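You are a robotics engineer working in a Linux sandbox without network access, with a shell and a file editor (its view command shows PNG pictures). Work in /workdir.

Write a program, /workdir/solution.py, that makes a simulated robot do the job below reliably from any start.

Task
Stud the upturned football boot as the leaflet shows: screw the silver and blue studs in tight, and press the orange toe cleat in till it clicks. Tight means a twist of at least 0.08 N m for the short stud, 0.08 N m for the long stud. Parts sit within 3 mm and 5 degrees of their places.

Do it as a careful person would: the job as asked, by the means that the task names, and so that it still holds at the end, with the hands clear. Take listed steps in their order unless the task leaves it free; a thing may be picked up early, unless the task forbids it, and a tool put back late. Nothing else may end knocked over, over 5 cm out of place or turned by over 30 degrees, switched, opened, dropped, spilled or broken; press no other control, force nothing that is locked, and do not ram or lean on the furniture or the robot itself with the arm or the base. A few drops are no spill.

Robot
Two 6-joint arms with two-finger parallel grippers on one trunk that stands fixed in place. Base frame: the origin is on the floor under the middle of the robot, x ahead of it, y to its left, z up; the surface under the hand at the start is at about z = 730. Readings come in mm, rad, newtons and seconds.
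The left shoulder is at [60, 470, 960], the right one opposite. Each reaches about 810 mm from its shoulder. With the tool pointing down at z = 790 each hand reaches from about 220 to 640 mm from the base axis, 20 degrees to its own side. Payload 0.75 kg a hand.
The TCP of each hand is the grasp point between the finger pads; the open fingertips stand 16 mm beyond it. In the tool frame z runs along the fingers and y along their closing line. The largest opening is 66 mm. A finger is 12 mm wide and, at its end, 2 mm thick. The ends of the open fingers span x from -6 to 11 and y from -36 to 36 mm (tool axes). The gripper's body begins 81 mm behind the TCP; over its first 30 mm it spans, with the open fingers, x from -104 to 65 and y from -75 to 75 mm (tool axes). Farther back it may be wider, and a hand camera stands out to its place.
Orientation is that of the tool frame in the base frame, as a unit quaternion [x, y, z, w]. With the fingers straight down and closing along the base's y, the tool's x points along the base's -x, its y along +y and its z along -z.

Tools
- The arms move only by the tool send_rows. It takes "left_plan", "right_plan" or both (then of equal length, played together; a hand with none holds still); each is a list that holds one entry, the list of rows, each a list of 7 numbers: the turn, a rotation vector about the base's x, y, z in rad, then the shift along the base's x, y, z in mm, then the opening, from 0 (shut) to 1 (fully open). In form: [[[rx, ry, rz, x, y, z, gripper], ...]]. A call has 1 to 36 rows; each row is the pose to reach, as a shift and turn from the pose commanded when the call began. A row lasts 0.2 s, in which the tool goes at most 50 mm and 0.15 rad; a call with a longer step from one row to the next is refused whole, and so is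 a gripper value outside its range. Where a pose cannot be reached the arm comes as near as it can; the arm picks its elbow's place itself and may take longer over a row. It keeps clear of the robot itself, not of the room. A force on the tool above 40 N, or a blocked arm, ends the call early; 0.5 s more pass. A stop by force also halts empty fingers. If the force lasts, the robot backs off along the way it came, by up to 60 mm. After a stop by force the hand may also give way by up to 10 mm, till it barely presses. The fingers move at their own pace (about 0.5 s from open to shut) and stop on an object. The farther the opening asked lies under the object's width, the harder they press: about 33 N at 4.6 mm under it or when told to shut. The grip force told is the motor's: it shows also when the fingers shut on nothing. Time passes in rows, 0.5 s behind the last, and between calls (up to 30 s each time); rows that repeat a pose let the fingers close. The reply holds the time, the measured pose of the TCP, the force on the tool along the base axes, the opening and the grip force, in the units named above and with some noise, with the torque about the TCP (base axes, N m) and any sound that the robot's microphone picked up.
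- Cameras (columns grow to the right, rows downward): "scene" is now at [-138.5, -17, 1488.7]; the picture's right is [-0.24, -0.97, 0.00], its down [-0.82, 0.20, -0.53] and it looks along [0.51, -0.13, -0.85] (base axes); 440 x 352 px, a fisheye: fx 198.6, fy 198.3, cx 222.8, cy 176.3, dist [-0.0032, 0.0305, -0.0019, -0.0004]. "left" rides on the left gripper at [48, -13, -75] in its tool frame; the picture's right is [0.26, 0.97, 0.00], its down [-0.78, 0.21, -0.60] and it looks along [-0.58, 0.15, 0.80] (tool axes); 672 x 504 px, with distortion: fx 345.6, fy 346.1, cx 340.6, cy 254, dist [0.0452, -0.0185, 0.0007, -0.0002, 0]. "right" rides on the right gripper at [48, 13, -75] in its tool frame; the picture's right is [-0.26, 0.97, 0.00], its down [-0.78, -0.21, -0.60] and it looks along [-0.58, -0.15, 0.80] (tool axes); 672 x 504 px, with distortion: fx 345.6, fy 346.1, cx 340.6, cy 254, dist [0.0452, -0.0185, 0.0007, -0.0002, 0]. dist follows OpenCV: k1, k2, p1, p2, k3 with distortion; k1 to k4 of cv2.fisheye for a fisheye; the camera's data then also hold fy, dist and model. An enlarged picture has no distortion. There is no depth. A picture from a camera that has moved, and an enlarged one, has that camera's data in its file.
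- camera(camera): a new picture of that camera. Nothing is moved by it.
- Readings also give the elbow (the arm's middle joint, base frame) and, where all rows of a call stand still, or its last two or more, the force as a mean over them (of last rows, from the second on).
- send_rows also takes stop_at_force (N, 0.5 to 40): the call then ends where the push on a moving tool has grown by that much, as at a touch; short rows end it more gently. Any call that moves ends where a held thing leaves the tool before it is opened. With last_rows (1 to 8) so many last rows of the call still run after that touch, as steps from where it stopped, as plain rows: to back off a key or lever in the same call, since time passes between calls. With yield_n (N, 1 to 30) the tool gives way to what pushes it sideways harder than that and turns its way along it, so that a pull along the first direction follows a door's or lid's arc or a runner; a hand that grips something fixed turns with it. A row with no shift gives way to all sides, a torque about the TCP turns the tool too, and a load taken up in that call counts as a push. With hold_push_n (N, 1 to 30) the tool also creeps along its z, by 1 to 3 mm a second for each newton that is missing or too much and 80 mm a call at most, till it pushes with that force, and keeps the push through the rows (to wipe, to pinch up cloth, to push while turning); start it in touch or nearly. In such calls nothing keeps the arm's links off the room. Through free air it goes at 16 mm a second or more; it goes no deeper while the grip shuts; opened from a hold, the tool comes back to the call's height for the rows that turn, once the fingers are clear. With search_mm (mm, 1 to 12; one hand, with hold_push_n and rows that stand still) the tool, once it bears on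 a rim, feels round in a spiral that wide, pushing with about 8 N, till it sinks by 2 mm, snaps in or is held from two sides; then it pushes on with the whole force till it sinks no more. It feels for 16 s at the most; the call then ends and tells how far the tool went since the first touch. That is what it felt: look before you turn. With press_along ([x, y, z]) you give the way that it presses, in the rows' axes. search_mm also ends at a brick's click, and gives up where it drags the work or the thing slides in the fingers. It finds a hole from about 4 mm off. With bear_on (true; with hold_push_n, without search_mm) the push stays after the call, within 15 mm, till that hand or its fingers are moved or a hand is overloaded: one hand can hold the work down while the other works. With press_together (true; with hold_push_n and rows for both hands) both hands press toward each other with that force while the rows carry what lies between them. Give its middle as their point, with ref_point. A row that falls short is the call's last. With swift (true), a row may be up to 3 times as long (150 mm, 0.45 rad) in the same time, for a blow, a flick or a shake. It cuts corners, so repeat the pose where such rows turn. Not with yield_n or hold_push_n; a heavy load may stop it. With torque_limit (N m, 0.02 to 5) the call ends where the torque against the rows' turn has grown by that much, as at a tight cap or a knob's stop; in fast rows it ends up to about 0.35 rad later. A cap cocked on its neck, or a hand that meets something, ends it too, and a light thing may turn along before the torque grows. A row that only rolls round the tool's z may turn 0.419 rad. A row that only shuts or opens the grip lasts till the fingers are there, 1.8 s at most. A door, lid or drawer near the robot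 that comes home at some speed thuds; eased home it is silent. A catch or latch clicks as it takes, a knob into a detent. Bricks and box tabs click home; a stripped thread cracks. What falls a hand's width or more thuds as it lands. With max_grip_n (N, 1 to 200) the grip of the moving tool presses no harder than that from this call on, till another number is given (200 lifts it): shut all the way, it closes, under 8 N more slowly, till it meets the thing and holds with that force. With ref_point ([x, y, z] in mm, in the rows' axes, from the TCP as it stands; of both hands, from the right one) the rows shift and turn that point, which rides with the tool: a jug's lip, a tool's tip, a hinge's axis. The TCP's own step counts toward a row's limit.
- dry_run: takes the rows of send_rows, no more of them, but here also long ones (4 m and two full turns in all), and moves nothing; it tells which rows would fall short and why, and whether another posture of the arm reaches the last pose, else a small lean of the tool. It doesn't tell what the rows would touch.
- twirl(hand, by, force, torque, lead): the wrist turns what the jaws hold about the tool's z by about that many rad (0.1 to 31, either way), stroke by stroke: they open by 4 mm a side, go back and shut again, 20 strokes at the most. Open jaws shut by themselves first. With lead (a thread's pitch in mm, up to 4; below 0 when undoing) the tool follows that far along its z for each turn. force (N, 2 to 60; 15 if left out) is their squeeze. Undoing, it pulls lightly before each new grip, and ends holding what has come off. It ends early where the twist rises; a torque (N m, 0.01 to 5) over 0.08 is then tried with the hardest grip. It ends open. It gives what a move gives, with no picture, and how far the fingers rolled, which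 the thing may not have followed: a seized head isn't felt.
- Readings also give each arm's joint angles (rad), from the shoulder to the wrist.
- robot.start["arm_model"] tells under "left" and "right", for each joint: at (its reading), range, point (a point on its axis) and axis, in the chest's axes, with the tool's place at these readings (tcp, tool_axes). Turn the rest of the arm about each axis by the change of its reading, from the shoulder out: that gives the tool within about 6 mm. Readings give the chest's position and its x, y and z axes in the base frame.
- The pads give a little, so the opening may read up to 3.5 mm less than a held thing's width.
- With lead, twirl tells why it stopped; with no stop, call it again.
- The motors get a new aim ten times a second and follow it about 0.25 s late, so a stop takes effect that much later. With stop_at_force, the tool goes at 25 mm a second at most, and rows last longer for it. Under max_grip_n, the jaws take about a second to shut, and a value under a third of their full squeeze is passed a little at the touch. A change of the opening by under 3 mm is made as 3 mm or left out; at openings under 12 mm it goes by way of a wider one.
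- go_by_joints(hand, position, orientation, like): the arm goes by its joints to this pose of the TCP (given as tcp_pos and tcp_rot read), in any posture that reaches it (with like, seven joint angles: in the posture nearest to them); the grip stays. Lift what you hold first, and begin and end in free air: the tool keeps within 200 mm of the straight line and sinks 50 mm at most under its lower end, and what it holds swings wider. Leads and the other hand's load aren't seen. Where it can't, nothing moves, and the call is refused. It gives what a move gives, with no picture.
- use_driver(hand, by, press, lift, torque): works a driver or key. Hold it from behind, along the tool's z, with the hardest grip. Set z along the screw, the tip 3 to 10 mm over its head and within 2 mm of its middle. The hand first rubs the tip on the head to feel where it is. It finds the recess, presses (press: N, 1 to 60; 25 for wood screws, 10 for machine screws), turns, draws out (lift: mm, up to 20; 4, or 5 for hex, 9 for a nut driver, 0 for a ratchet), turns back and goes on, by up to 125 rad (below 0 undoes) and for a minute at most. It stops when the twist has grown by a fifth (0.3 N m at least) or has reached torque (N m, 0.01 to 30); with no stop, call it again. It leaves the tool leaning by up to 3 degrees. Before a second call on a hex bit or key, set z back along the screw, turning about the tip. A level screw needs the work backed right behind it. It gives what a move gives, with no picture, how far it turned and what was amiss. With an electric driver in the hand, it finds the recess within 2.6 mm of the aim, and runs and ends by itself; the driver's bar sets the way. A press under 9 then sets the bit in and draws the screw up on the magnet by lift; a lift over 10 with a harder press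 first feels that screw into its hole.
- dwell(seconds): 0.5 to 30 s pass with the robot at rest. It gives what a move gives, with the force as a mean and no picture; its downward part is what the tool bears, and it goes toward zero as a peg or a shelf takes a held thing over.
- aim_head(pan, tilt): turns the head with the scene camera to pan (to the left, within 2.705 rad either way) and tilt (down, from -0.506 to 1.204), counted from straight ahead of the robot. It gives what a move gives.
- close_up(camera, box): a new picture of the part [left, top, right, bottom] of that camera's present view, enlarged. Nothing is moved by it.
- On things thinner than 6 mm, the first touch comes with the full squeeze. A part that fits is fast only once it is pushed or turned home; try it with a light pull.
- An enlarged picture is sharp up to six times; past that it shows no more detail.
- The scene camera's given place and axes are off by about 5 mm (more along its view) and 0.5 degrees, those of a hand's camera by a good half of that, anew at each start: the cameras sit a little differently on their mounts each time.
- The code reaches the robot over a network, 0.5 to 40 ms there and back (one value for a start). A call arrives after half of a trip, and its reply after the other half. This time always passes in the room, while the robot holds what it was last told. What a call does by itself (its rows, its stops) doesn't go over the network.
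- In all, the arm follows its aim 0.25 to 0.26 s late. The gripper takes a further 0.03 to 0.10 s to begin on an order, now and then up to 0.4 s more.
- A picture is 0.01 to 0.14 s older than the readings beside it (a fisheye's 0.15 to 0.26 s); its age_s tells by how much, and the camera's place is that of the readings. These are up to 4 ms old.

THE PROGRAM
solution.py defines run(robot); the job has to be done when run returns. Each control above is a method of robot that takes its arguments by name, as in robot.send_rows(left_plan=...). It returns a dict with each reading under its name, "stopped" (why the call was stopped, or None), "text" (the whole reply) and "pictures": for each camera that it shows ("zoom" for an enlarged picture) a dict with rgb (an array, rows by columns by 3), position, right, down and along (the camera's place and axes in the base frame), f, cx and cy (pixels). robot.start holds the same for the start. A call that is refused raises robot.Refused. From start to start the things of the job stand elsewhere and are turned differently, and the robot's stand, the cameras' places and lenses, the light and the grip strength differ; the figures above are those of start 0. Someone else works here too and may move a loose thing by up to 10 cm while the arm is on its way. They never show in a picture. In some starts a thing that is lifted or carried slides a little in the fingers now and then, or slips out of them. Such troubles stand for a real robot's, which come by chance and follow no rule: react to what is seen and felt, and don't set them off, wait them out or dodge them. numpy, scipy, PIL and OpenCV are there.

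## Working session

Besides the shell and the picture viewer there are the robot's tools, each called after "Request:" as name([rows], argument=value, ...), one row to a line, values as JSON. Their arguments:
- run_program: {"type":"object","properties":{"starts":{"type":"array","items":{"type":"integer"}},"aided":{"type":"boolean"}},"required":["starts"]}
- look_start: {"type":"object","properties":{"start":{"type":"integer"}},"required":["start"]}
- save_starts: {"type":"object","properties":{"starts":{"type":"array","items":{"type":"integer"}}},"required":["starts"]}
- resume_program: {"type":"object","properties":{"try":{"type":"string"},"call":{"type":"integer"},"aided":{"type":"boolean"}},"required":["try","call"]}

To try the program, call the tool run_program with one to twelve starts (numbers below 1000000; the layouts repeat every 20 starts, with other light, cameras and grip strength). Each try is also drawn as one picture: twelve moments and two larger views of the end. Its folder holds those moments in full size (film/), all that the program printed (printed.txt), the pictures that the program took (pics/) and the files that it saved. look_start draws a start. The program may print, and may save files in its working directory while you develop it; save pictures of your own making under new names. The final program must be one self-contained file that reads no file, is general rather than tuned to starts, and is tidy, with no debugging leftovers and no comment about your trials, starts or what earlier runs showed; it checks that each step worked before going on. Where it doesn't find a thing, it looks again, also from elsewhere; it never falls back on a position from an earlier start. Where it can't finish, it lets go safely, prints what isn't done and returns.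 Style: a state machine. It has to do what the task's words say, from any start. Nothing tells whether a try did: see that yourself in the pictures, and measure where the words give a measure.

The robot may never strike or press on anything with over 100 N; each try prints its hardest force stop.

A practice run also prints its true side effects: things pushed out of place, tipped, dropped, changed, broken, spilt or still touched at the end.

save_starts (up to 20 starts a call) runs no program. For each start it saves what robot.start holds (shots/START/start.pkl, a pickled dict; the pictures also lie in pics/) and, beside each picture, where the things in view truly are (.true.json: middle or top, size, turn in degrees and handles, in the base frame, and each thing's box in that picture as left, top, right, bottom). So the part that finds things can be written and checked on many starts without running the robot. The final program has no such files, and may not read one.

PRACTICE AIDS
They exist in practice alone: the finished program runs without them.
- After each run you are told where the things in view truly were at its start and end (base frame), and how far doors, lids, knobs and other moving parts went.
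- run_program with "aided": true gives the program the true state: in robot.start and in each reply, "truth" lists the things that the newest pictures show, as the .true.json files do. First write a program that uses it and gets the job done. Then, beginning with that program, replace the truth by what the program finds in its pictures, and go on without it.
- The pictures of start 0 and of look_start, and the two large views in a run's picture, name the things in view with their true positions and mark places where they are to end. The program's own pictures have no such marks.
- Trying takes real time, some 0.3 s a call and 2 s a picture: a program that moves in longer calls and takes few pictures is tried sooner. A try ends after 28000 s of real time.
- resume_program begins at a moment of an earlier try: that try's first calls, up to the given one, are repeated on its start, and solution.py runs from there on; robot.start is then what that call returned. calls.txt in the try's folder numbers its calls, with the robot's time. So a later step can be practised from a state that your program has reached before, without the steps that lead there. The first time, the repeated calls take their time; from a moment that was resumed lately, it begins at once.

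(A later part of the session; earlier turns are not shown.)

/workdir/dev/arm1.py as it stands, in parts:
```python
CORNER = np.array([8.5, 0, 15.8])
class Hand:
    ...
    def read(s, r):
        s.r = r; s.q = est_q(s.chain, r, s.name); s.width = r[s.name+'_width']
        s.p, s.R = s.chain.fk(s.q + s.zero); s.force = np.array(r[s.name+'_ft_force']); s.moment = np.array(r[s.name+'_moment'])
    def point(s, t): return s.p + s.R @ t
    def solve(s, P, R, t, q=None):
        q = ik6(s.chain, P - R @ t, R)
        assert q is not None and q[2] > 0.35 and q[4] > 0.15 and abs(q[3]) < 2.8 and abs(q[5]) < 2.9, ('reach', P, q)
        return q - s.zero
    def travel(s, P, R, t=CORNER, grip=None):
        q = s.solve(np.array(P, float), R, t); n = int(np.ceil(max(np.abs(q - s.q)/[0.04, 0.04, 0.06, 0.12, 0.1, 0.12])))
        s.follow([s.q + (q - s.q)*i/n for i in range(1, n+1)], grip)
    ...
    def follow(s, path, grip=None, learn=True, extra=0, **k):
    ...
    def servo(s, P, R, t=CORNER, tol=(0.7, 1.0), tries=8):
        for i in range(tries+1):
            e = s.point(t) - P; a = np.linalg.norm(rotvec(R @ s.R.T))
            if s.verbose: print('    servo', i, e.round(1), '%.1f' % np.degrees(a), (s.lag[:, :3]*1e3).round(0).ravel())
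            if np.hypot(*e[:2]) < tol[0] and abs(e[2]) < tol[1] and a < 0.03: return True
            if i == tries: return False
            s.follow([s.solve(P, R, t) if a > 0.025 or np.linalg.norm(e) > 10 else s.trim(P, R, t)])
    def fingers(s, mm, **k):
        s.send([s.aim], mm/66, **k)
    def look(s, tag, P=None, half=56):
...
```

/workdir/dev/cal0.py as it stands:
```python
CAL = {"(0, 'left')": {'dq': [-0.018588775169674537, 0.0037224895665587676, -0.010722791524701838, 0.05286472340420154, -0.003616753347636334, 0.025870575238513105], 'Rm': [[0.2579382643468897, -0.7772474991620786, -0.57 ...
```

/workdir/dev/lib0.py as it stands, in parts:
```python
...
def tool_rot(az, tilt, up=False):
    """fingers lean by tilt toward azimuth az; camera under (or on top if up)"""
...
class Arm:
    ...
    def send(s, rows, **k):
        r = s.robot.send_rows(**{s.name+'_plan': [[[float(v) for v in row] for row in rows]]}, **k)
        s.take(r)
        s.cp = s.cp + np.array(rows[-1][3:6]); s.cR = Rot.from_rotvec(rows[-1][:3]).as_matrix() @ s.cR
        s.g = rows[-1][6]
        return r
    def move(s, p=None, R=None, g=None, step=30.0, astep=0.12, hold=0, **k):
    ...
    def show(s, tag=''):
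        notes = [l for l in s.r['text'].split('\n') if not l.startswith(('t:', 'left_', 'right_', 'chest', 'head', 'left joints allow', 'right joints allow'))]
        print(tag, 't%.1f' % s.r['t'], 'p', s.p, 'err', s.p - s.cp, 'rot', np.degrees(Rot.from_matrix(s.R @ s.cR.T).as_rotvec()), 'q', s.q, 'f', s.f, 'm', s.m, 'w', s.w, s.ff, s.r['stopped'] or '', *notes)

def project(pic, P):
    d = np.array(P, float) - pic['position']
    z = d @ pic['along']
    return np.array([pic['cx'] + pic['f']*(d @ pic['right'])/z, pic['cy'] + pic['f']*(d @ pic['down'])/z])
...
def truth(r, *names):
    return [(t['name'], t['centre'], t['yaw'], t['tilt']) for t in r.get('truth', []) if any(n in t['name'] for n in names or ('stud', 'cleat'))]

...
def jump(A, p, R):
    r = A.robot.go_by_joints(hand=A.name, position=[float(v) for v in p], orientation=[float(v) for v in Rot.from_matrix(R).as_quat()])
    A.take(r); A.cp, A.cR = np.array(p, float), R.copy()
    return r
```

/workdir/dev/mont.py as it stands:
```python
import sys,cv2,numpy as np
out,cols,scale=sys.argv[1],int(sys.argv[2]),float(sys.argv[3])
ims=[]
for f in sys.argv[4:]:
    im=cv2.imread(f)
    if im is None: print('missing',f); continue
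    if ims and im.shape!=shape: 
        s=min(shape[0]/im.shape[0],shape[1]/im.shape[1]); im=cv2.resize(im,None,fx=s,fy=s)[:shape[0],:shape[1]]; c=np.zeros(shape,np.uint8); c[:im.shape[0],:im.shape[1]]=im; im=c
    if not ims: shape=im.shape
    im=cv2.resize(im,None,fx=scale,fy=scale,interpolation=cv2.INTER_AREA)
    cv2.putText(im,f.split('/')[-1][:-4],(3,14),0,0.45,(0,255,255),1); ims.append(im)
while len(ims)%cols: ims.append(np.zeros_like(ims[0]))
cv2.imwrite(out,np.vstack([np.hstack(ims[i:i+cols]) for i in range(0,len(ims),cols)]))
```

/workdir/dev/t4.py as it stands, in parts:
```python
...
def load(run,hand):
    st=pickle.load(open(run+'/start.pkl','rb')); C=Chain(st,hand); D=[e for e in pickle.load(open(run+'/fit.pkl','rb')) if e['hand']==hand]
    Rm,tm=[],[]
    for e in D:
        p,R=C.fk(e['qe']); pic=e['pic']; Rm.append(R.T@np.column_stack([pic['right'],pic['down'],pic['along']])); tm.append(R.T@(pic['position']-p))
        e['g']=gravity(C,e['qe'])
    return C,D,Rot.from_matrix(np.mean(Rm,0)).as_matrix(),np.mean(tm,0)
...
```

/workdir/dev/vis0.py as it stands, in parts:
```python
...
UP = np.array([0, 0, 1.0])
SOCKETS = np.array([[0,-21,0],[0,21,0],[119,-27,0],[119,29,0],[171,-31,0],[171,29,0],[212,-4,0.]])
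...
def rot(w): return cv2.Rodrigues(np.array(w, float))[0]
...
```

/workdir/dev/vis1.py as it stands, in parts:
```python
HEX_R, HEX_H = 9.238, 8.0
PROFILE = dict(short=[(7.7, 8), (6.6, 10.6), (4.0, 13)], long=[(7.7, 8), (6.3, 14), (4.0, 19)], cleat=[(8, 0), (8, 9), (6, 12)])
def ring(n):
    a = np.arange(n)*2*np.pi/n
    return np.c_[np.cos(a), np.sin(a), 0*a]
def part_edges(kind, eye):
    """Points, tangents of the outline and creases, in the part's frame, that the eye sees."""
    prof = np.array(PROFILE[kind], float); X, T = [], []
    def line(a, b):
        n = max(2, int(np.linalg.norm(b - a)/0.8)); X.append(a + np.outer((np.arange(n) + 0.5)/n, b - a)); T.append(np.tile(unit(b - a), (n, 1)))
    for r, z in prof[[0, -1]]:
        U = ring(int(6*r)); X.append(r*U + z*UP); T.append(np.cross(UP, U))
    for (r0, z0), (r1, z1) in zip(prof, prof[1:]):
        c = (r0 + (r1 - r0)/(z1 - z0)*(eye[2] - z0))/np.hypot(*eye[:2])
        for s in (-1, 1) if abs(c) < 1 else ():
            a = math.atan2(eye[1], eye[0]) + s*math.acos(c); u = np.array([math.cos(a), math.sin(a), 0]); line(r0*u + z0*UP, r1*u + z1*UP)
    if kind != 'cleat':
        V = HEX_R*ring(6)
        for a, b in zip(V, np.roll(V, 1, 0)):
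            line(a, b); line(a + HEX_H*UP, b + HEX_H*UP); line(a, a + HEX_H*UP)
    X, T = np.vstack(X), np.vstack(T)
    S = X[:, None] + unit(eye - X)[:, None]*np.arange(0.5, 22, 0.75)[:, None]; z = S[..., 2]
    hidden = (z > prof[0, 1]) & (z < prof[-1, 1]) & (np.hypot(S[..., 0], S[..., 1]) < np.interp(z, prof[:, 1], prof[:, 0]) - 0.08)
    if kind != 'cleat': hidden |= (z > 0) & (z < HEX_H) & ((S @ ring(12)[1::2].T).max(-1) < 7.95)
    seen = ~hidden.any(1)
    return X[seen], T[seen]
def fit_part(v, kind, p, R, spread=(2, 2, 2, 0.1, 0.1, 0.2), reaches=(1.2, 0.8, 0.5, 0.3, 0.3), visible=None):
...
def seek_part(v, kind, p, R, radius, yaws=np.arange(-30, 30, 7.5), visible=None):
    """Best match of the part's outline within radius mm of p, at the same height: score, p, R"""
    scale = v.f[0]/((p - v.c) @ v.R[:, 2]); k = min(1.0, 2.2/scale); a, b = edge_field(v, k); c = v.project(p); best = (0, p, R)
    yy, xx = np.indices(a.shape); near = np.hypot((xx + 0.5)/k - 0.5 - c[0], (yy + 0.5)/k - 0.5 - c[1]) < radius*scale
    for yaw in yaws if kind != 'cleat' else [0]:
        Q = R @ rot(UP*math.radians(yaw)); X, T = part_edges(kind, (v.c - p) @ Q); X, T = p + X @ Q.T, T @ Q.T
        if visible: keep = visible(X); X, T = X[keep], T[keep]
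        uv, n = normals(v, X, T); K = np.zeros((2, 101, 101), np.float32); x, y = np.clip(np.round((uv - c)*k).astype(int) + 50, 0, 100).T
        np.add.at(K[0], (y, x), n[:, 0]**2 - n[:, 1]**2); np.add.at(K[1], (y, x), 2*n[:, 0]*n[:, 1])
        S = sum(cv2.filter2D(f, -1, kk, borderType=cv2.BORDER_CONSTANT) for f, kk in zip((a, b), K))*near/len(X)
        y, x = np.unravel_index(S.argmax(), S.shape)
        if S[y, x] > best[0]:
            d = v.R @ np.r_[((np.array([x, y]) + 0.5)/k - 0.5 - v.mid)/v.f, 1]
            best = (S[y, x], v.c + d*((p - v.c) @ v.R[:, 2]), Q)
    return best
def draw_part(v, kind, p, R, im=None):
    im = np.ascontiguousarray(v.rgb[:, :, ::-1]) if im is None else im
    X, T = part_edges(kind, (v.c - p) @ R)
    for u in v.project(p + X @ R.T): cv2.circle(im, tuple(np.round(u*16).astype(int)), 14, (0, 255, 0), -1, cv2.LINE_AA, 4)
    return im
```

View /tmp/m.png

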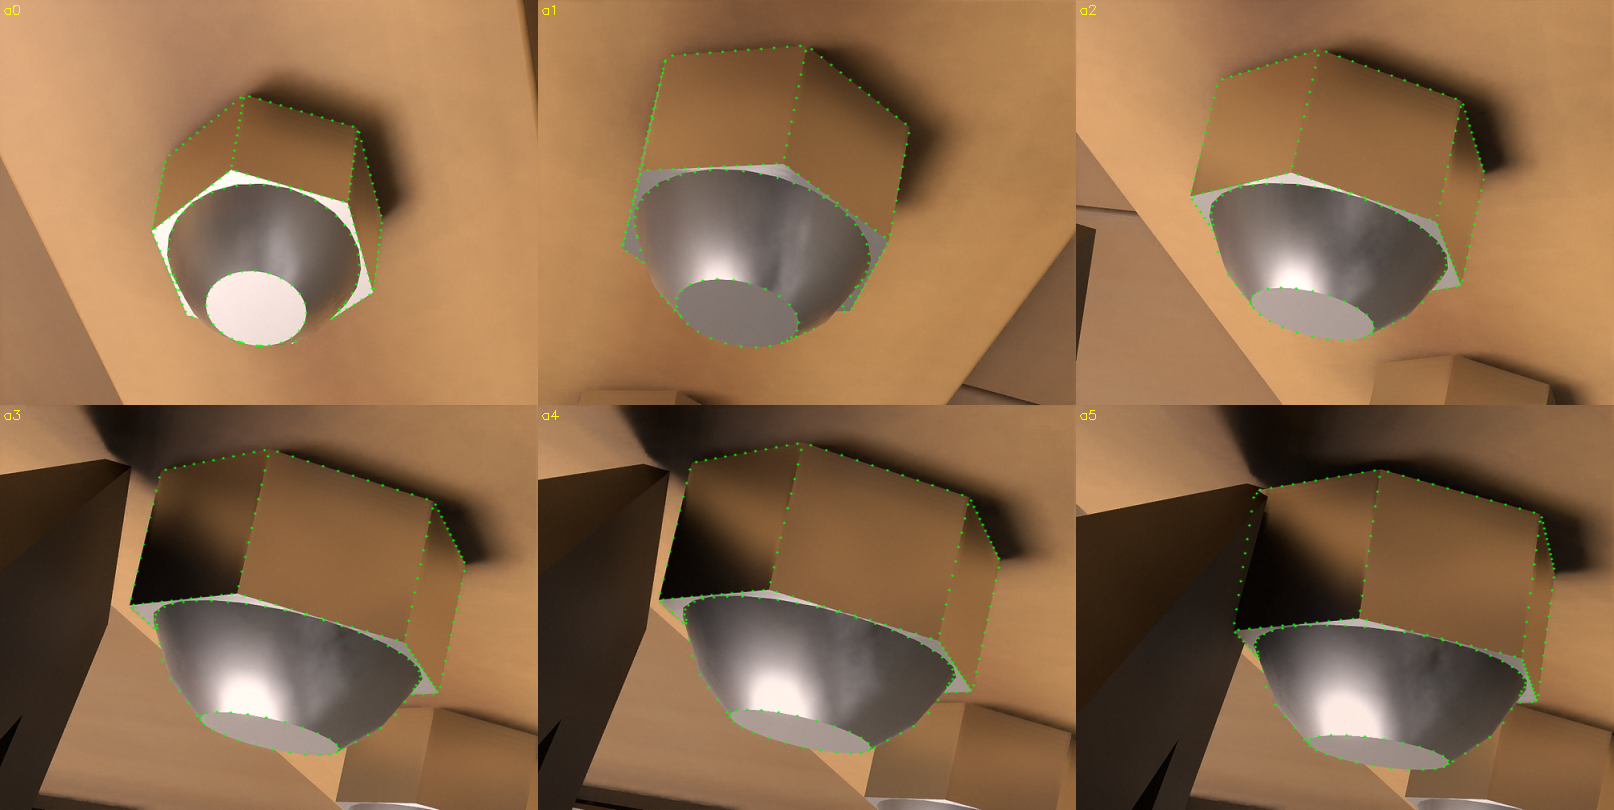

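```bash
cd /workdir; python dev/t8.py; cat dev/t3.py; python - <<'EOF'
import json
d=json.load(open('/workdir/shots/0/pics/000_scene.true.json'))
for t in d['things']: print(t)
EOF
```

```text
rel 25,35,50
l rack az0 -27 t 30 [0.56 1.95 -0.98 0.32  1.44] [0.58 1.90 -0.95 0.44  1.59] [0.62 1.81 -0.85 0.62  1.75]
l rack az0 -27 t 40 [0.56 2.05 -1.79 0.38  2.28] [0.59 1.99 -1.50 0.49  2.17] [0.64 1.87 -1.20 0.67  2.12]
l rack az0 -27 t 50 [0.61 2.13 -2.17 0.59  2.70] [0.64 2.05 -1.84 0.65  2.56] [0.69 1.90 -1.45 0.80  2.40]
l rack az0 -21 t 30 [0.87 1.28 -0.47 0.58  0.86] [0.91 1.21 -0.54 0.69  1.09] [0.98 1.07 -0.58 0.89  1.33]
l rack az0 -21 t 40 [0.84 1.44 -0.97 0.42  1.37] [0.88 1.35 -0.95 0.58  1.49] [0.96 1.18 -0.86 0.83  1.61]
l rack az0 -21 t 50 [0.84 1.55 -1.64 0.43  2.04] [0.88 1.45 -1.40 0.59  1.95] [0.98 1.25 -1.15 0.85  1.89]
r rack az0 30 t 55 [0.70 2.00 -2.19 0.64  2.70] [0.73 1.91 -1.86 0.71  2.54] [0.79 1.74 -1.47 0.87  2.37]
r rack az0 27 t 55 [0.76 1.82 -2.08 0.57  2.54] [0.80 1.73 -1.76 0.67  2.38] [0.88 1.54 -1.39 0.87  2.22]
r cleat az0 25 t 25 [0.86 1.28  0.00 0.57 -0.00] [0.88 1.23 -0.33 0.67  0.73]
r cleat az0 25 t 35 [0.80 1.48  0.00 0.26 -0.00] [0.83 1.40 -0.71 0.47  1.11]
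rel 0,30,45,60
l ff az0 -45 t 50 [1.07 0.68 -0.00 0.53 -0.00] [1.12 0.57 -0.42 0.65  0.56]    ---       ---   
r ff az0 38 t 40 [0.81 1.09  0.00 0.54 -0.00] [0.90 0.91  0.55 0.82 -0.92] [1.05 0.63  0.62 1.10 -1.13]    ---   
l fn az0 -48 t 50 [0.86 1.08 -0.00 0.33 -0.00] [0.89 1.03 -0.61 0.46  0.78] [0.98 0.85 -0.79 0.73  1.11] [1.24 0.33 -0.78 1.13  1.16]
r fn az0 41 t 30 [0.72 1.18  0.00 0.72 -0.00] [0.79 1.06  0.38 0.89 -0.80] [0.87 0.91  0.47 1.08 -1.08] [1.00 0.65  0.50 1.32 -1.28]
l mf az0 -42 t 50 [0.88 1.04 -0.00 0.35 -0.00] [0.91 0.98 -0.58 0.48  0.75] [1.01 0.78 -0.76 0.75  1.07]    ---   
r mf az0 41 t 45 [0.90 0.95  0.00 0.50 -0.00] [1.04 0.69  0.61 0.84 -0.93]    ---       ---   
r mf az0 41 t 50 [0.87 1.07  0.00 0.33 -0.00] [0.99 0.83  0.78 0.74 -1.10]    ---       ---   
l mn az0 -45 t 40 [0.79 1.12 -0.00 0.53 -0.00] [0.82 1.08 -0.37 0.61  0.56] [0.88 0.94 -0.56 0.81  0.93] [1.02 0.68 -0.63 1.08  1.15]
r mn az0 45 t 40 [0.78 1.15  0.00 0.52 -0.00] [0.87 0.98  0.57 0.79 -0.95] [0.99 0.73  0.64 1.06 -1.17]    ---   
r hn az0 51 t 50 [1.17 0.48  0.00 0.63 -0.00] [1.21 0.39  0.26 0.70 -0.35]
r hn az0 51 t 52 [1.12 0.58  0.00 0.53 -0.00] [1.15 0.52  0.32 0.59 -0.40]
r hn az0 51 t 55 [1.08 0.70  0.00 0.41 -0.00] [1.10 0.65  0.41 0.48 -0.50]
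l hn az0 -36 t 25 [0.67 1.26 -0.00 0.78 -0.00] [0.71 1.17 -0.31 0.92  0.75] [0.85 0.90 -0.43 1.24  1.29]
l hn az0 -36 t 30 [0.62 1.37 -0.00 0.63 -0.00] [0.67 1.27 -0.42 0.80  0.85] [0.83 0.97 -0.53 1.19  1.37]
l hn az0 -36 t 35 [0.58 1.47 -0.00 0.48 -0.00] [0.64 1.36 -0.56 0.71  0.99] [0.82 1.03 -0.63 1.15  1.46]
l hf az0 -34 t 30 [0.74 1.15 -0.00 0.73 -0.00] [0.80 1.03 -0.38 0.90  0.79] [1.03 0.59 -0.50 1.34  1.26]
l hf az0 -34 t 35 [0.69 1.27 -0.00 0.57 -0.00] [0.76 1.14 -0.50 0.79  0.91] [0.99 0.69 -0.60 1.28  1.35]
r toe az0 37 t 20 [0.83 0.92  0.00 1.04 -0.00]
r toe az0 37 t 25 [0.76 1.08  0.00 0.87 -0.00]
r toe az0 37 t 35 [0.66 1.32  0.00 0.54 -0.00]
import sys,glob
exec(open('dev/lib0.py').read()); exec(open('dev/vis0.py').read())
S=np.c_[562+SOCKETS[:,1],116-SOCKETS[:,0],855+SOCKETS[:,2]]
out=[]
for run in sys.argv[1:]:
    n=0; res=[]
    for e in pickle.load(open(run+'/log.pkl','rb')):
        v=View(dict(e['pic'],rgb=cv2.imread(f"{run}/{e['tag']}.png")[:,:,::-1])); R0,c0=v.R.copy(),v.c.copy()
        r=fit_boot(v,S)
        if r is None or (r[0]>0.6).sum()<4: print(run,e['tag'],'few',r and r[0]); continue
        e.update(Rc=v.R,c=v.c,H=r[1],good=r[0]); res.append(e)
        if run.endswith('0') and int(e['tag'][-2:])%3==0: print(e['tag'],(r[0]>0.6).sum(),'%.2f'%r[2],v.c-c0,np.degrees(rotvec(v.R@R0.T)),e['q'])
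    pickle.dump(res,open(run+'/fit.pkl','wb'))
{'name': 'short stud', 'centre': [485.0, 255.0, 754.0], 'size': [16.0, 18.0, 18.0], 'yaw': -90.0, 'tilt': 0, 'foot_top_z': [744.0, 763.0]}
{'name': 'short stud', 'centre': [533.0, 255.0, 754.0], 'size': [16.0, 18.0, 18.0], 'yaw': -90.0, 'tilt': 0, 'foot_top_z': [744.0, 763.0]}
{'name': 'short stud', 'centre': [581.0, 255.0, 754.0], 'size': [16.0, 18.0, 18.0], 'yaw': -90.0, 'tilt': 0, 'foot_top_z': [744.0, 763.0]}
{'name': 'short stud', 'centre': [629.0, 255.0, 754.0], 'size': [16.0, 18.0, 18.0], 'yaw': -90.0, 'tilt': 0, 'foot_top_z': [744.0, 763.0]}
{'name': 'new footbed', 'centre': [572.0, -760.0, 748.0], 'size': [245.0, 137.0, 5.0], 'yaw': 0.0, 'tilt': 0, 'foot_top_z': [746.0, 751.0], 'box': [299, 106, 327, 135]}
```

```bash
cd /workdir; python - <<'EOF'
s=open('dev/vis1.py').read()
s=s.replace("cleat=[(8, 0), (8, 9), (6, 12)])","cleat=[(8, 0), (8, 9), (6, 12)], boss=[(11.1, -6), (9.5, 0)])")
s=s.replace("if kind != 'cleat':\n        V","if kind == 'boss':\n        U = ring(24); X.append(4.5*U); T.append(np.cross(UP, U))\n    if kind in ('short', 'long'):\n        V")
s=s.replace("if kind != 'cleat': hidden","if kind in ('short', 'long'): hidden").replace("yaws if kind != 'cleat' else","yaws if kind in ('short', 'long') else")
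open('dev/vis1.py','w').write(s)
EOF
cat > dev/exp0.py <<'EOF'
SW = np.c_[562+SOCKETS[:,1], 116-SOCKETS[:,0], 855+SOCKETS[:,2]]
def yaw_of(R): return math.degrees(math.atan2(R[1,0], R[0,0]))
def desc(p, R): return '%s yaw %.1f lean %s' % (p.round(2), yaw_of(R), np.degrees(R[:2,2]).round(1))
def locate(H, tag, kind, P, R=np.eye(3), radius=8, half=112, spread=(5,5,5,.08,.08,.2), v=None, visible=None):
    v = v or H.look(tag, P + 4*UP, half)
    s, p, Q = seek_part(v, kind, P, R, radius, visible=visible)
    p, Q, good, sd = fit_part(v, kind, p, Q, spread, visible=visible)
    im = draw_part(v, kind, p, Q, cv2.imread(tag + '.png')); cv2.imwrite(tag + '.png', im)
    print(tag, kind, 'score %.2f good %.2f' % (s, good), desc(p, Q), 'sd', sd[:3]); H.v = v
    return p, Q
def beside(v, p, R):
    U = np.vstack([HEX_R*ring(12) + z*UP for z in (0, 8)] + [3.2*ring(8) - 6*UP, 4*ring(8) + 13*UP]); hull = cv2.convexHull(v.project(p + U @ R.T).astype(np.float32))
    return lambda X: np.array([cv2.pointPolygonTest(hull, tuple(u), True) < -3 for u in v.project(X)])
def heading(az): return np.array([math.cos(math.radians(az)), math.sin(math.radians(az)), 0])
def pick(H, S, az, tilt, kind='short', tag='a'):
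    R = tool_rot(az, tilt)
    H.travel(S + [0, 0, 90], R, grip=0.5)
    H.move(S + [0, 0, 30], R); S, Q = locate(H, tag+'0', kind, S)
    H.move(S + [0, 0, 14], R, step=6); H.servo(S + [0,0,12], R, tol=(1, 3)); S, Q = locate(H, tag+'1', kind, S)
    H.move(S + [0, 0, 3], R, step=4); H.servo(S + [0,0,1.8], R, tol=(0.8, 0.8)); H.show('at'); S, Q = locate(H, tag+'2', kind, S); print('K-S', H.point(CORNER) - S)
    H.fingers(0); H.show('shut'); S, Q = locate(H, tag+'3', kind, S); print('K-S', H.point(CORNER) - S)
    t = H.R.T @ (S - H.p); Rt = H.R.T @ Q
    H.move(H.point(CORNER) + [0,0,25], H.R, step=4); H.show('lifted')
    S, Q = locate(H, tag+'4', kind, H.point(t), H.R @ Rt, 3); print('K-S', H.point(CORNER) - S); print(truth(H.r, kind))
    return H.R.T @ (S - H.p), H.R.T @ Q
EOF
cat > dev/e8.py <<'EOF'
def run(robot):
    H = Hand(robot, 'left', CAL["(0, 'left')"]); H.verbose = True
    S = np.array([489, 254, 750.5])
    H.jump(S + [-20, 10, 160], tool_rot(0, 30))
    t, Rt = pick(H, S, 0, 42)
    H.move(H.point(CORNER) + [0,0,140], H.R)
    B = SW[2] - H.shift
    R = tool_rot(-5, 42); print('lean', (R @ Rt)[:, 2])
    R = rot(np.cross((R @ Rt)[:, 2], UP)) @ R
    H.travel(B + [0,0,50], R, t); H.move(B + [0,0,22], R, t, step=8)
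    for i, h in enumerate((12, 8, 6.5)):
        S, Q = locate(H, 'b%d' % i, 'short', H.point(t), H.R @ Rt, 3); t, Rt = H.R.T @ (S - H.p), H.R.T @ Q
        B, _ = locate(H, 'b%d' % i, 'boss', B, spread=(2,2,0.5,.01,.01,.01), v=H.v, radius=4, visible=beside(H.v, S, Q)); print('S-B', S - B, 't', t)
        H.servo(B + h*UP, R, t, tol=(0.6, 1.0))
    for i in range(6):
        S, Q = locate(H, 'c%d' % i, 'short', H.point(t), H.R @ Rt, 3); print('S-B', S - B, 't', H.R.T @ (S - H.p)); H.show(); print(truth(H.r, 'short')[0])
        if i < 5: H.send([H.aim + (H.solve(B - 3*UP, R, t) - H.solve(B, R, t))])
    H.fingers(30); H.show('open'); locate(H, 'd0', 'short', S, Q, 5); print(truth(H.r, 'short')[0])
    robot.dwell(seconds=2); locate(H, 'd1', 'short', S, Q, 5)
EOF
cat > dev/mk <<'EOF'
#!/bin/bash
cd /workdir; cat dev/lib0.py dev/vis0.py dev/vis1.py dev/arm1.py dev/cal0.py dev/exp0.py dev/$1.py > solution.py
EOF
chmod +x dev/mk; dev/mk e8
```

```text
(no output)
```

Request:
run_program(starts=[0], aided=true)

```text
start 0: the program ran to its end; ended at 39 s after 49 calls; force stops 0; side effects: none; picture: runs/011_start0/film.png
truly, at the start (base frame, mm): short stud middle [485.0, 255.0, 754.0], turned -90.0 degrees; short stud middle [533.0, 255.0, 754.0], turned -90.0 degrees; short stud middle [581.0, 255.0, 754.0], turned -90.0 degrees; short stud middle [629.0, 255.0, 754.0], turned -90.0 degrees; new footbed middle [572.0, -760.0, 748.0], turned 0.0 degrees
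truly, at the end (base frame, mm): short stud middle [530.0, 0.0, 867.0], turned -95.0 degrees; short stud middle [533.0, 255.0, 754.0], turned -90.0 degrees; short stud middle [581.0, 255.0, 754.0], turned -90.0 degrees; short stud middle [629.0, 255.0, 754.0], turned -90.0 degrees; leaflet middle [818.0, 23.0, 863.0], turned -87.0 degrees; new footbed middle [572.0, -760.0, 748.0], turned 0.0 degrees
62  0.65 10.92] t [ 9.89  0.12 16.67]
    servo 0 [-0.6  0.7  2.9] 1.0 [ 1. 56. 15. -3.  8.  1.]
    servo 1 [-0.5  0.4  0.4] 0.9 [ 1. 56. 15. -3.  7.  1.]
b2 short score 0.50 good 0.72 [533.37  -1.07 866.37] yaw -4.7 lean [ 0.7 -0.5] sd [0.2  0.04 0.08]
b2 boss score 0.69 good 0.70 [533.75  -1.34 857.96] yaw 0.0 lean [ 0.  -0.1] sd [0.26 0.03 0.16]
S-B [-0.39  0.27  8.41] t [ 9.88  0.13 16.68]
    servo 0 [-0.4  0.3  1.9] 0.9 [ 1. 56. 15. -3.  7.  1.]
    servo 1 [ 0.2 -0.2  0.3] 0.5 [ 1. 56. 15. -3.  5.  1.]
c0 short score 0.55 good 0.73 [533.58  -1.55 864.85] yaw -5.2 lean [ 0.3 -0.5] sd [0.2  0.04 0.08]
S-B [-0.17 -0.21  6.89] t [10.16  0.12 16.37]
 t31.0 K [535.8  -3.1 863.1] e [ 0  4 11  0 -3  5] f [ 1 -3  3] mz 0.14 w 14.8 33.3
('short stud', [530.0, 0.0, 868.0], -95.0, 1)
c1 short score 0.55 good 0.72 [533.38  -1.45 863.36] yaw -5.2 lean [-0.1  0. ] sd [0.2  0.04 0.08]
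S-B [-0.37 -0.11  5.4 ] t [10.22  0.06 16.38]
 t31.8 K [535.6  -3.  861.6] e [0 3 8 2 2 2] f [-2  2  5] mz 0.10 w 14.8 32.8
('short stud', [530.0, 0.0, 867.0], -95.0, 0)
c2 short score 0.56 good 0.74 [533.65  -1.45 863.25] yaw -5.2 lean [-0.1 -0.1] sd [0.19 0.04 0.08]
S-B [-0.11 -0.11  5.29] t [10.22  0.07 16.39]
 t32.7 K [535.9  -3.  861.5] e [ 1 -1  7  0  5  0] f [-3 -1  7] mz 0.16 w 14.8 33.1
('short stud', [530.0, 0.0, 867.0], -95.0, 0)
c3 short score 0.55 good 0.74 [533.68  -1.46 863.23] yaw -5.2 lean [-0.1 -0. ] sd [0.19 0.04 0.08]
S-B [-0.08 -0.12  5.27] t [10.21  0.07 16.41]
 t33.5 K [535.9  -3.  861.5] e [ 1 -4  3  2 11 -5] f [-9  8  9] mz 0.16 w 14.8 33.0
('short stud', [530.0, 0.0, 867.0], -95.0, 0)
c4 short score 0.56 good 0.74 [533.51  -1.56 863.24] yaw -5.2 lean [-0.1 -0.1] sd [0.2  0.04 0.08]
S-B [-0.24 -0.22  5.28] t [10.26  0.09 16.3 ]
 t34.3 K [535.8  -3.1 861.5] e [ 3 -8  3 -3 15 -1] f [-6  3 12] mz 0.23 w 14.8 33.5
('short stud', [530.0, 0.0, 867.0], -95.0, 0)
c5 short score 0.56 good 0.73 [533.56  -1.53 863.27] yaw -5.3 lean [-0.  -0.1] sd [0.19 0.04 0.08]
S-B [-0.2  -0.19  5.31] t [10.27  0.09 16.25]
 t35.1 K [535.9  -3.1 861.5] e [  3 -11   0  -2  20  -4] f [-11  11  12] mz 0.20 w 14.8 33.7
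('short stud', [530.0, 0.0, 867.0], -95.0, 0)
open t36.1 K [535.7  -4.7 849.8] e [ 2  7  0  3  3 -2] f [-2  1  6] mz 0.10 w 29.6 0.2
d0 short score 0.54 good 0.79 [533.74  -1.33 863.49] yaw -5.3 lean [-0.2  0.1] sd [0.21 0.03 0.06]
('short stud', [530.0, 0.0, 867.0], -95.0, 0)
d1 short score 0.55 good 0.81 [533.75  -1.28 863.5 ] yaw -5.3 lean [-0.1  0. ] sd [0.21 0.03 0.06]
```

```bash
cd /workdir; head -50 runs/011_start0/printed.txt; cd runs/011_start0; python ../../dev/mont.py /tmp/m.png 4 0.6 a0.png a1.png a2.png a3.png a4.png b0.png b1.png b2.png c0.png c2.png d0.png d1.png
```

```text
a0 short score 0.65 good 0.84 [488.81 253.78 750.88] yaw 0.1 lean [-0.3 -0. ] sd [0.18 0.04 0.13]
    servo 0 [ 0.2 -2.2  1.9] 0.6 [ 2. 50. 14. -2.  4.  2.]
    servo 1 [ 1.1 -1.2  0.6] 0.3 [ 2. 50. 14. -2.  5.  2.]
    servo 2 [ 1.6 -0.9  1.2] 0.5 [ 2. 50. 14. -2.  5.  1.]
    servo 3 [ 0.7 -0.6  0.4] 0.3 [ 2. 50. 14. -2.  5.  1.]
a1 short score 0.57 good 0.85 [488.82 253.99 750.78] yaw 0.1 lean [-0.2  0.1] sd [0.18 0.04 0.09]
    servo 0 [0.3 0.4 1.8] 0.2 [ 1. 50. 14. -2.  4.  1.]
    servo 1 [ 0.7 -0.6  0.9] 0.1 [ 1. 50. 14. -2.  4.  1.]
    servo 2 [ 0.2 -1.1  0.3] 0.3 [ 1. 50. 14. -2.  3.  1.]
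    servo 3 [ 0.8 -0.2  0.7] 0.2 [ 1. 50. 14. -2.  3.  1.]
at t12.0 K [490.9 252.5 750. ] e [2 3 0 1 0 1] f [-1  0  2] mz -0.05 w 33.0 0.1
a2 short score 0.65 good 0.86 [488.78 253.87 750.98] yaw 0.1 lean [-0.3  0. ] sd [0.18 0.04 0.07]
K-S [ 0.81 -0.03  2.33]
shut t13.1 K [490.5 252.7 749.7] e [ 2  3  0  3 -1  0] f [ 0 -1  2] mz -0.06 w 14.8 32.9
a3 short score 0.49 good 0.74 [488.61 254.17 751.38] yaw 0.1 lean [-0.1  0. ] sd [0.2  0.05 0.08]
K-S [ 0.57 -0.12  1.58]
lifted t15.1 K [491.5 251.1 779.4] e [ 0 38  1  3 -4 -1] f [ 3 -4 -5] mz 0.08 w 14.8 33.8
a4 short score 0.49 good 0.73 [489.62 252.61 781.07] yaw -0.0 lean [-0.3  0.8] sd [0.21 0.06 0.08]
K-S [ 0.53 -0.08  1.59]
[('short stud', [486.0, 254.0, 784.0], -90.0, 1), ('short stud', [533.0, 255.0, 754.0], -90.0, 0), ('short stud', [581.0, 255.0, 754.0], -90.0, 0), ('short stud', [629.0, 255.0, 754.0], -90.0, 0)]
lean [-0.    0.01  1.  ]
b0 short score 0.57 good 0.68 [532.91  -2.04 879.42] yaw -5.2 lean [ 0.2 -0.2] sd [0.2  0.05 0.08]
b0 boss score 0.36 good 0.85 [533.37  -1.39 858.32] yaw 0.0 lean [ 0.1 -0.1] sd [0.49 0.08 0.31]
S-B [-0.46 -0.65 21.09] t [ 9.89  0.11 16.68]
    servo 0 [-0.5 -0.6  9.1] 0.2 [ 1. 34. 15. -2.  6.  0.]
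    servo 1 [-1.   0.  -2.8] 1.0 [ 2. 34. 15. -2.  8.  1.]
    servo 2 [-0.3  0.7 -4.1] 1.0 [ 1. 37. 15. -2.  8.  1.]
    servo 3 [-0.2  0.4 -5. ] 0.9 [ 1. 41. 15. -2.  8.  1.]
    servo 4 [-0.2  0.3 -4.8] 0.9 [ 1. 46. 15. -2.  8.  1.]
    servo 5 [-0.8  1.1 -4.2] 1.2 [ 1. 51. 15. -2.  8.  1.]
    servo 6 [-0.  -0.4 -1.3] 0.9 [ 1. 55. 15. -3.  8.  1.]
    servo 7 [-0.2  1.  -0.2] 1.2 [ 1. 56. 15. -3.  8. -0.]
    servo 8 [-0.2  0.6 -1.4] 1.0 [ 1. 56. 15. -3.  8.  1.]
b1 short score 0.51 good 0.70 [533.18  -0.78 868.92] yaw -4.9 lean [ 0.8 -0.5] sd [0.21 0.04 0.09]
b1 boss score 0.63 good 0.75 [533.8   -1.43 858.  ] yaw 0.0 lean [ 0.1 -0.1] sd [0.28 0.04 0.17]
S-B [-0.62  0.65 10.92] t [ 9.89  0.12 16.67]
    servo 0 [-0.6  0.7  2.9] 1.0 [ 1. 56. 15. -3.  8.  1.]
    servo 1 [-0.5  0.4  0.4] 0.9 [ 1. 56. 15. -3.  7.  1.]
b2 short score 0.50 good 0.72 [533.37  -1.07 866.37] yaw -4.7 lean [ 0.7 -0.5] sd [0.2  0.04 0.08]
b2 boss score 0.69 good 0.70 [533.75  -1.34 857.96] yaw 0.0 lean [ 0.  -0.1] sd [0.26 0.03 0.16]
S-B [-0.39  0.27  8.41] t [ 9.88  0.13 16.68]
    servo 0 [-0.4  0.3  1.9] 0.9 [ 1. 56. 15. -3.  7.  1.]
    servo 1 [ 0.2 -0.2  0.3] 0.5 [ 1. 56. 15. -3.  5.  1.]
c0 short score 0.55 good 0.73 [533.58  -1.55 864.85] yaw -5.2 lean [ 0.3 -0.5] sd [0.2  0.04 0.08]
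S-B [-0.17 -0.21  6.89] t [10.16  0.12 16.37]
 t31.0 K [535.8  -3.1 863.1] e [ 0  4 11  0 -3  5] f [ 1 -3  3] mz 0.14 w 14.8 33.3
('short stud', [530.0, 0.0, 868.0], -95.0, 1)
c1 short score 0.55 good 0.72 [533.38  -1.45 863.36] yaw -5.2 lean [-0.1  0. ] sd [0.2  0.04 0.08]
S-B [-0.37 -0.11  5.4 ] t [10.22  0.06 16.38]
 t31.8 K [535.6  -3.  861.6] e [0 3 8 2 2 2] f [-2  2  5] mz 0.10 w 14.8 32.8
```

View /tmp/m.png

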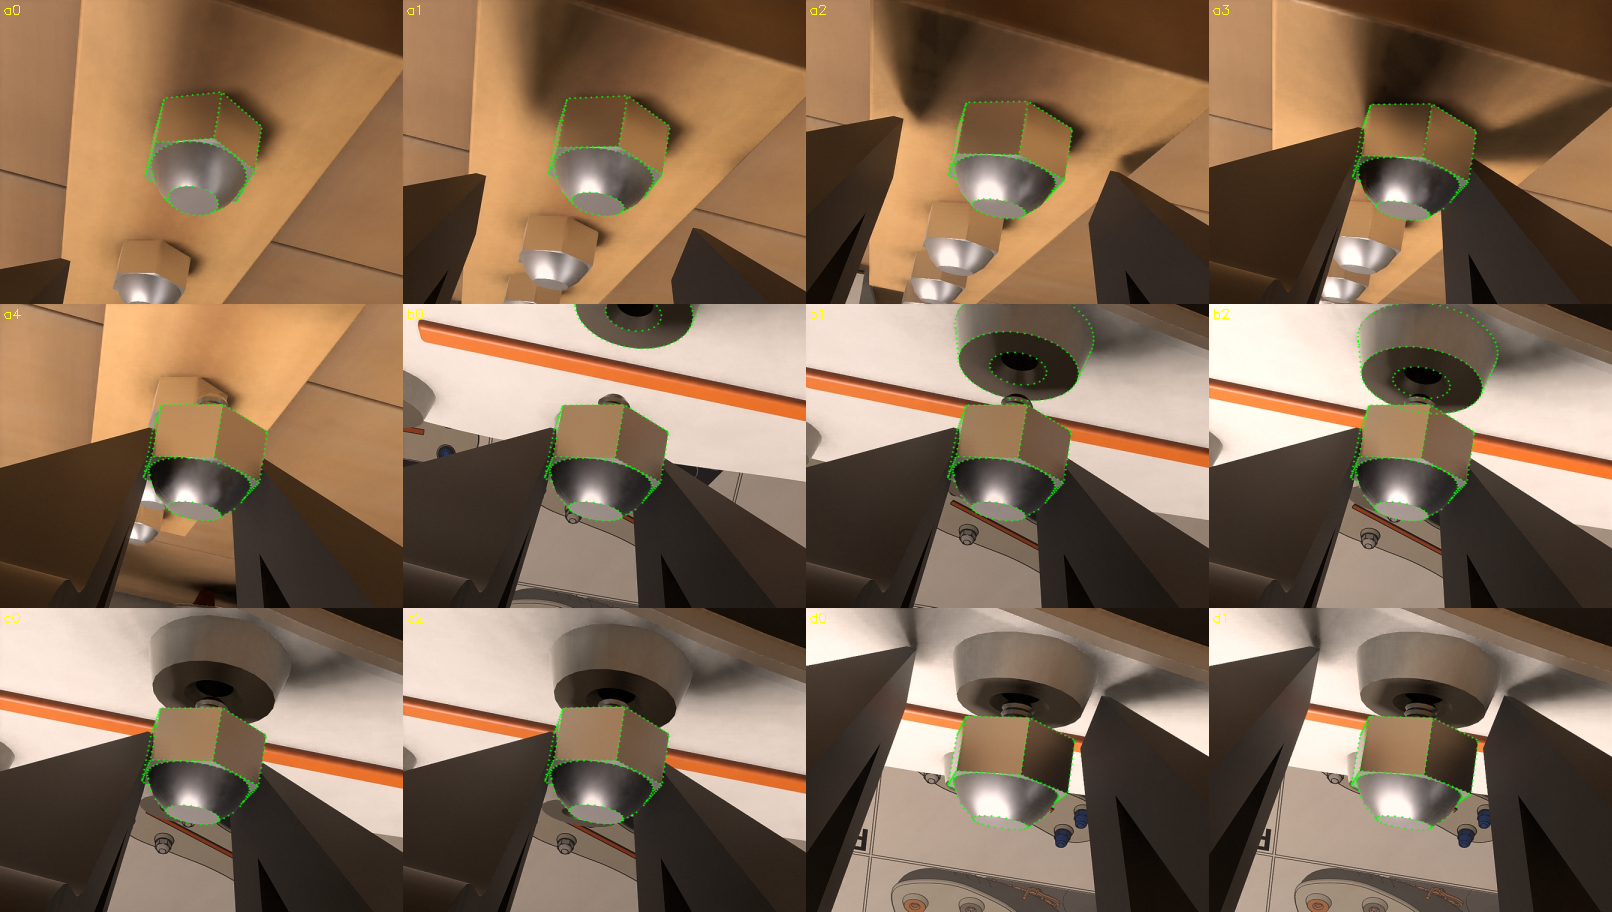

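```bash
cd /workdir; cat >> dev/exp0.py <<'EOF'
def place(H, t, Rt, B, az, tilt, kind='short'):
    H.move(H.point(CORNER) + [0,0,140], H.R)
    R = tool_rot(az, tilt); R = rot(np.cross((R @ Rt)[:, 2], UP)) @ R
    H.travel(B + [0,0,50], R, t); H.move(B + [0,0,22], R, t, step=8)
    for i, h in enumerate((12, 8, 5.3)):
        S, Q = locate(H, 'b%d' % i, kind, H.point(t), H.R @ Rt, 3); t, Rt = H.R.T @ (S - H.p), H.R.T @ Q
        B, _ = locate(H, 'b%d' % i, 'boss', B, spread=(2,2,0.5,.01,.01,.01), v=H.v, radius=4, visible=beside(H.v, S, Q)); print('S-B', S - B, 't', t)
        H.servo(B + h*UP, R, t, tol=(0.6, 1.0))
    H.send([H.aim + (H.solve(B - 6*UP, R, t) - H.solve(B, R, t))])
    H.send([H.q - H.lag.mean(0)]); H.fingers(30); H.show('open')
    S, Q = locate(H, 'd0', kind, H.point(t), H.R @ Rt, 5)
    return B, S, Q
def arc(H, P, a0, a1, tilt):
    n = int(np.ceil(abs(a1 - a0)/7.6))
    return [H.solve(P, tool_rot(a0 + (a1-a0)*i/n, tilt), CORNER) for i in range(1, n+1)]
def az_of(H): return math.degrees(math.atan2(-H.R[0,1], H.R[1,1]))
EOF
cat > dev/e9.py <<'EOF'
def run(robot):
    H = Hand(robot, 'left', CAL["(0, 'left')"])
    S = np.array([489, 254, 750.5])
    H.jump(S + [-20, 10, 160], tool_rot(0, 30))
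    t, Rt = pick(H, S, 0, 42)
    B, S, Q = place(H, t, Rt, SW[2] - H.shift, -15, 42)
    tilt = 38
    for k in range(48):
        a = -15 + (yaw_of(Q) + 15 + 30) % 60 - 30; P = S + 2*UP
        H.follow(arc(H, P, az_of(H), a, tilt)); e0 = H.point(CORNER) - P; t0 = H.r['t']
        H.servo(P, tool_rot(a, tilt), tol=(1.2, 1.2)); e1 = H.point(CORNER) - P; t1 = H.r['t']
        H.fingers(0); w0 = H.width; P = H.point(CORNER); m0 = H.moment[2]
        H.follow(arc(H, P, a, -45, tilt), learn=False); w1 = H.width; m1 = H.moment[2]
        H.follow(arc(H, P, -45, -75, tilt), learn=False); w2 = H.width; e2 = H.point(CORNER) - P; m2 = H.moment[2]; f = H.force; az = az_of(H)
        H.send([H.q - H.lag.mean(0)]*2, [0, 30/66])
        v = H.look('s%02d' % k, S); s, p, Q = seek_part(v, 'short', S, rot(UP*math.radians(az)), 3); S, Q, good, sd = fit_part(v, 'short', p, Q, (2,2,2,.03,.03,.2))
        print(k, 't%.0f' % H.r['t'], 'a %.0f' % a, 'e0', e0.round(1), 'e1', e1.round(1), 'n %.0f' % ((t1-t0)/0.8), 'e2', e2.round(1), 'w', w0, w1, w2, 'm', m0, m1, m2, 'f', f, 'az %.1f' % az, 'S-B', desc(S-B, Q), '%.2f' % good)
    print(truth(H.r, 'short'))
EOF
dev/mk e9
```

```text
(no output)
```

Request:
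run_program(starts=[0], aided=true)

```text
start 0: the program crashed; ended at 325 s after 305 calls; force stops 0; side effects: fb short0 is still touched; picture: runs/012_start0/film.png
truly, at the start (base frame, mm): short stud middle [485.0, 255.0, 754.0], turned -90.0 degrees; short stud middle [533.0, 255.0, 754.0], turned -90.0 degrees; short stud middle [581.0, 255.0, 754.0], turned -90.0 degrees; short stud middle [629.0, 255.0, 754.0], turned -90.0 degrees; new footbed middle [572.0, -760.0, 748.0], turned 0.0 degrees
truly, at the end (base frame, mm): short stud middle [530.0, 0.0, 862.0], turned -156.0 degrees; short stud middle [533.0, 255.0, 754.0], turned -90.0 degrees; short stud middle [581.0, 255.0, 754.0], turned -90.0 degrees; short stud middle [629.0, 255.0, 754.0], turned -90.0 degrees; leaflet middle [818.0, 23.0, 863.0], turned -87.0 degrees; new footbed middle [572.0, -760.0, 748.0], turned 0.0 degrees
 lean [-0.  -0.1] 0.79
27 t262 a -15 e0 [-0.6 -1.5 -2.2] e1 [-0.4 -0.5  0.1] n 2 e2 [ 0.5  0.1 -0. ] w 14.8 14.8 14.8 m -0.08 0.03 0.07 f [-14.   11.5   1. ] az -75.2 S-B [-0.19  0.27  0.8 ] yaw -75.0 lean [-0.1 -0.1] 0.79
28 t269 a -15 e0 [-0.1 -0.4  0.8] e1 [-0.1 -0.4  0.8] n 0 e2 [-0.1 -0.5  0.4] w 14.8 14.8 14.8 m -0.06 -0.01 0.04 f [-13.6  11.4   1.7] az -75.3 S-B [-0.2   0.17  0.97] yaw -75.2 lean [-0.2 -0.1] 0.79
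29 t276 a -15 e0 [-0.1 -0.7  0.9] e1 [-0.1 -0.7  0.9] n 0 e2 [-0.5 -0.8  0.1] w 14.8 14.8 14.8 m -0.13 0.02 0.04 f [-11.3   7.7   0. ] az -75.3 S-B [-0.25  0.22  0.54] yaw -75.1 lean [-0.1 -0.1] 0.79
30 t283 a -15 e0 [ 0.  -0.4  0.6] e1 [ 0.  -0.4  0.6] n 0 e2 [-0.1  0.3  0.2] w 14.8 14.8 15.4 m -0.11 0.04 0.43 f [-10.6   7.    0.5] az -74.1 S-B [-0.15  0.49  0.4 ] yaw -66.0 lean [ 0.1 -0.1] 0.87
31 t291 a -6 e0 [ 0.3 -0.3  0.3] e1 [ 0.3 -0.3  0.3] n 0 e2 [-0.8  0.3  0.6] w 14.8 16.6 15.6 m 0.05 0.08 0.4 f [-11.3   8.1   0.7] az -74.4 S-B [-0.27 -0.06  0.46] yaw -66.0 lean [-0.  -0.1] 0.86
32 t298 a -6 e0 [-0.  -0.1 -0. ] e1 [-0.  -0.1 -0. ] n 0 e2 [-0.  -1.2  0.2] w 14.8 16.6 15.6 m -0.24 0.03 0.42 f [-12.5   9.1   1.4] az -74.5 S-B [-0.26  0.27  0.56] yaw -65.9 lean [ 0.  -0.1] 0.89
33 t310 a -6 e0 [ 0.   1.3 -1.8] e1 [-1.1 -0.4 -0.3] n 4 e2 [0.3 1.2 0.6] w 14.8 16.6 15.4 m -0.14 0.06 0.44 f [-11.5   9.5   0.5] az -74.0 S-B [-0.1   0.18  0.41] yaw -66.0 lean [ 0.  -0.1] 0.81
34 t318 a -6 e0 [0.2 0.  1.9] e1 [ 0.   0.1 -0.9] n 1 e2 [-0.4 -0.7  0.9] w 14.8 16.6 15.6 m -0.17 0.02 0.36 f [-9.8  6.4  0.6] az -74.4 S-B [-0.13  0.21  0.39] yaw -66.0 lean [-0.  -0.1] 0.86
   !! ['stopped in row 3 (left hand): the held thing left the tool; the commanded pose is now the measured one']
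Traceback (most recent call last):
  File "solution.py", line 423, in run
    H.follow(arc(H, P, -45, -75, tilt), learn=False); w2 = H.width; e2 = H.point(CORNER) - P; m2 = H.moment[2]; f = H.force; az = az_of(H)
    ~~~~~~~~^^^^^^^^^^^^^^^^^^^^^^^^^^^^^^^^^^^^^^^^
  File "solution.py", line 330, in follow
    s.send(aims, grip, **k)
    ~~~~~~^^^^^^^^^^^^^^^^^
  File "solution.py", line 321, in send
    assert not s.r['stopped'] and not any('reach' in n for n in notes)
           ^^^^^^^^^^^^^^^^^^^^^^^^^^^^^^^^^^^^^^^^^^^^^^^^^^^^^^^^^^^
AssertionError
```

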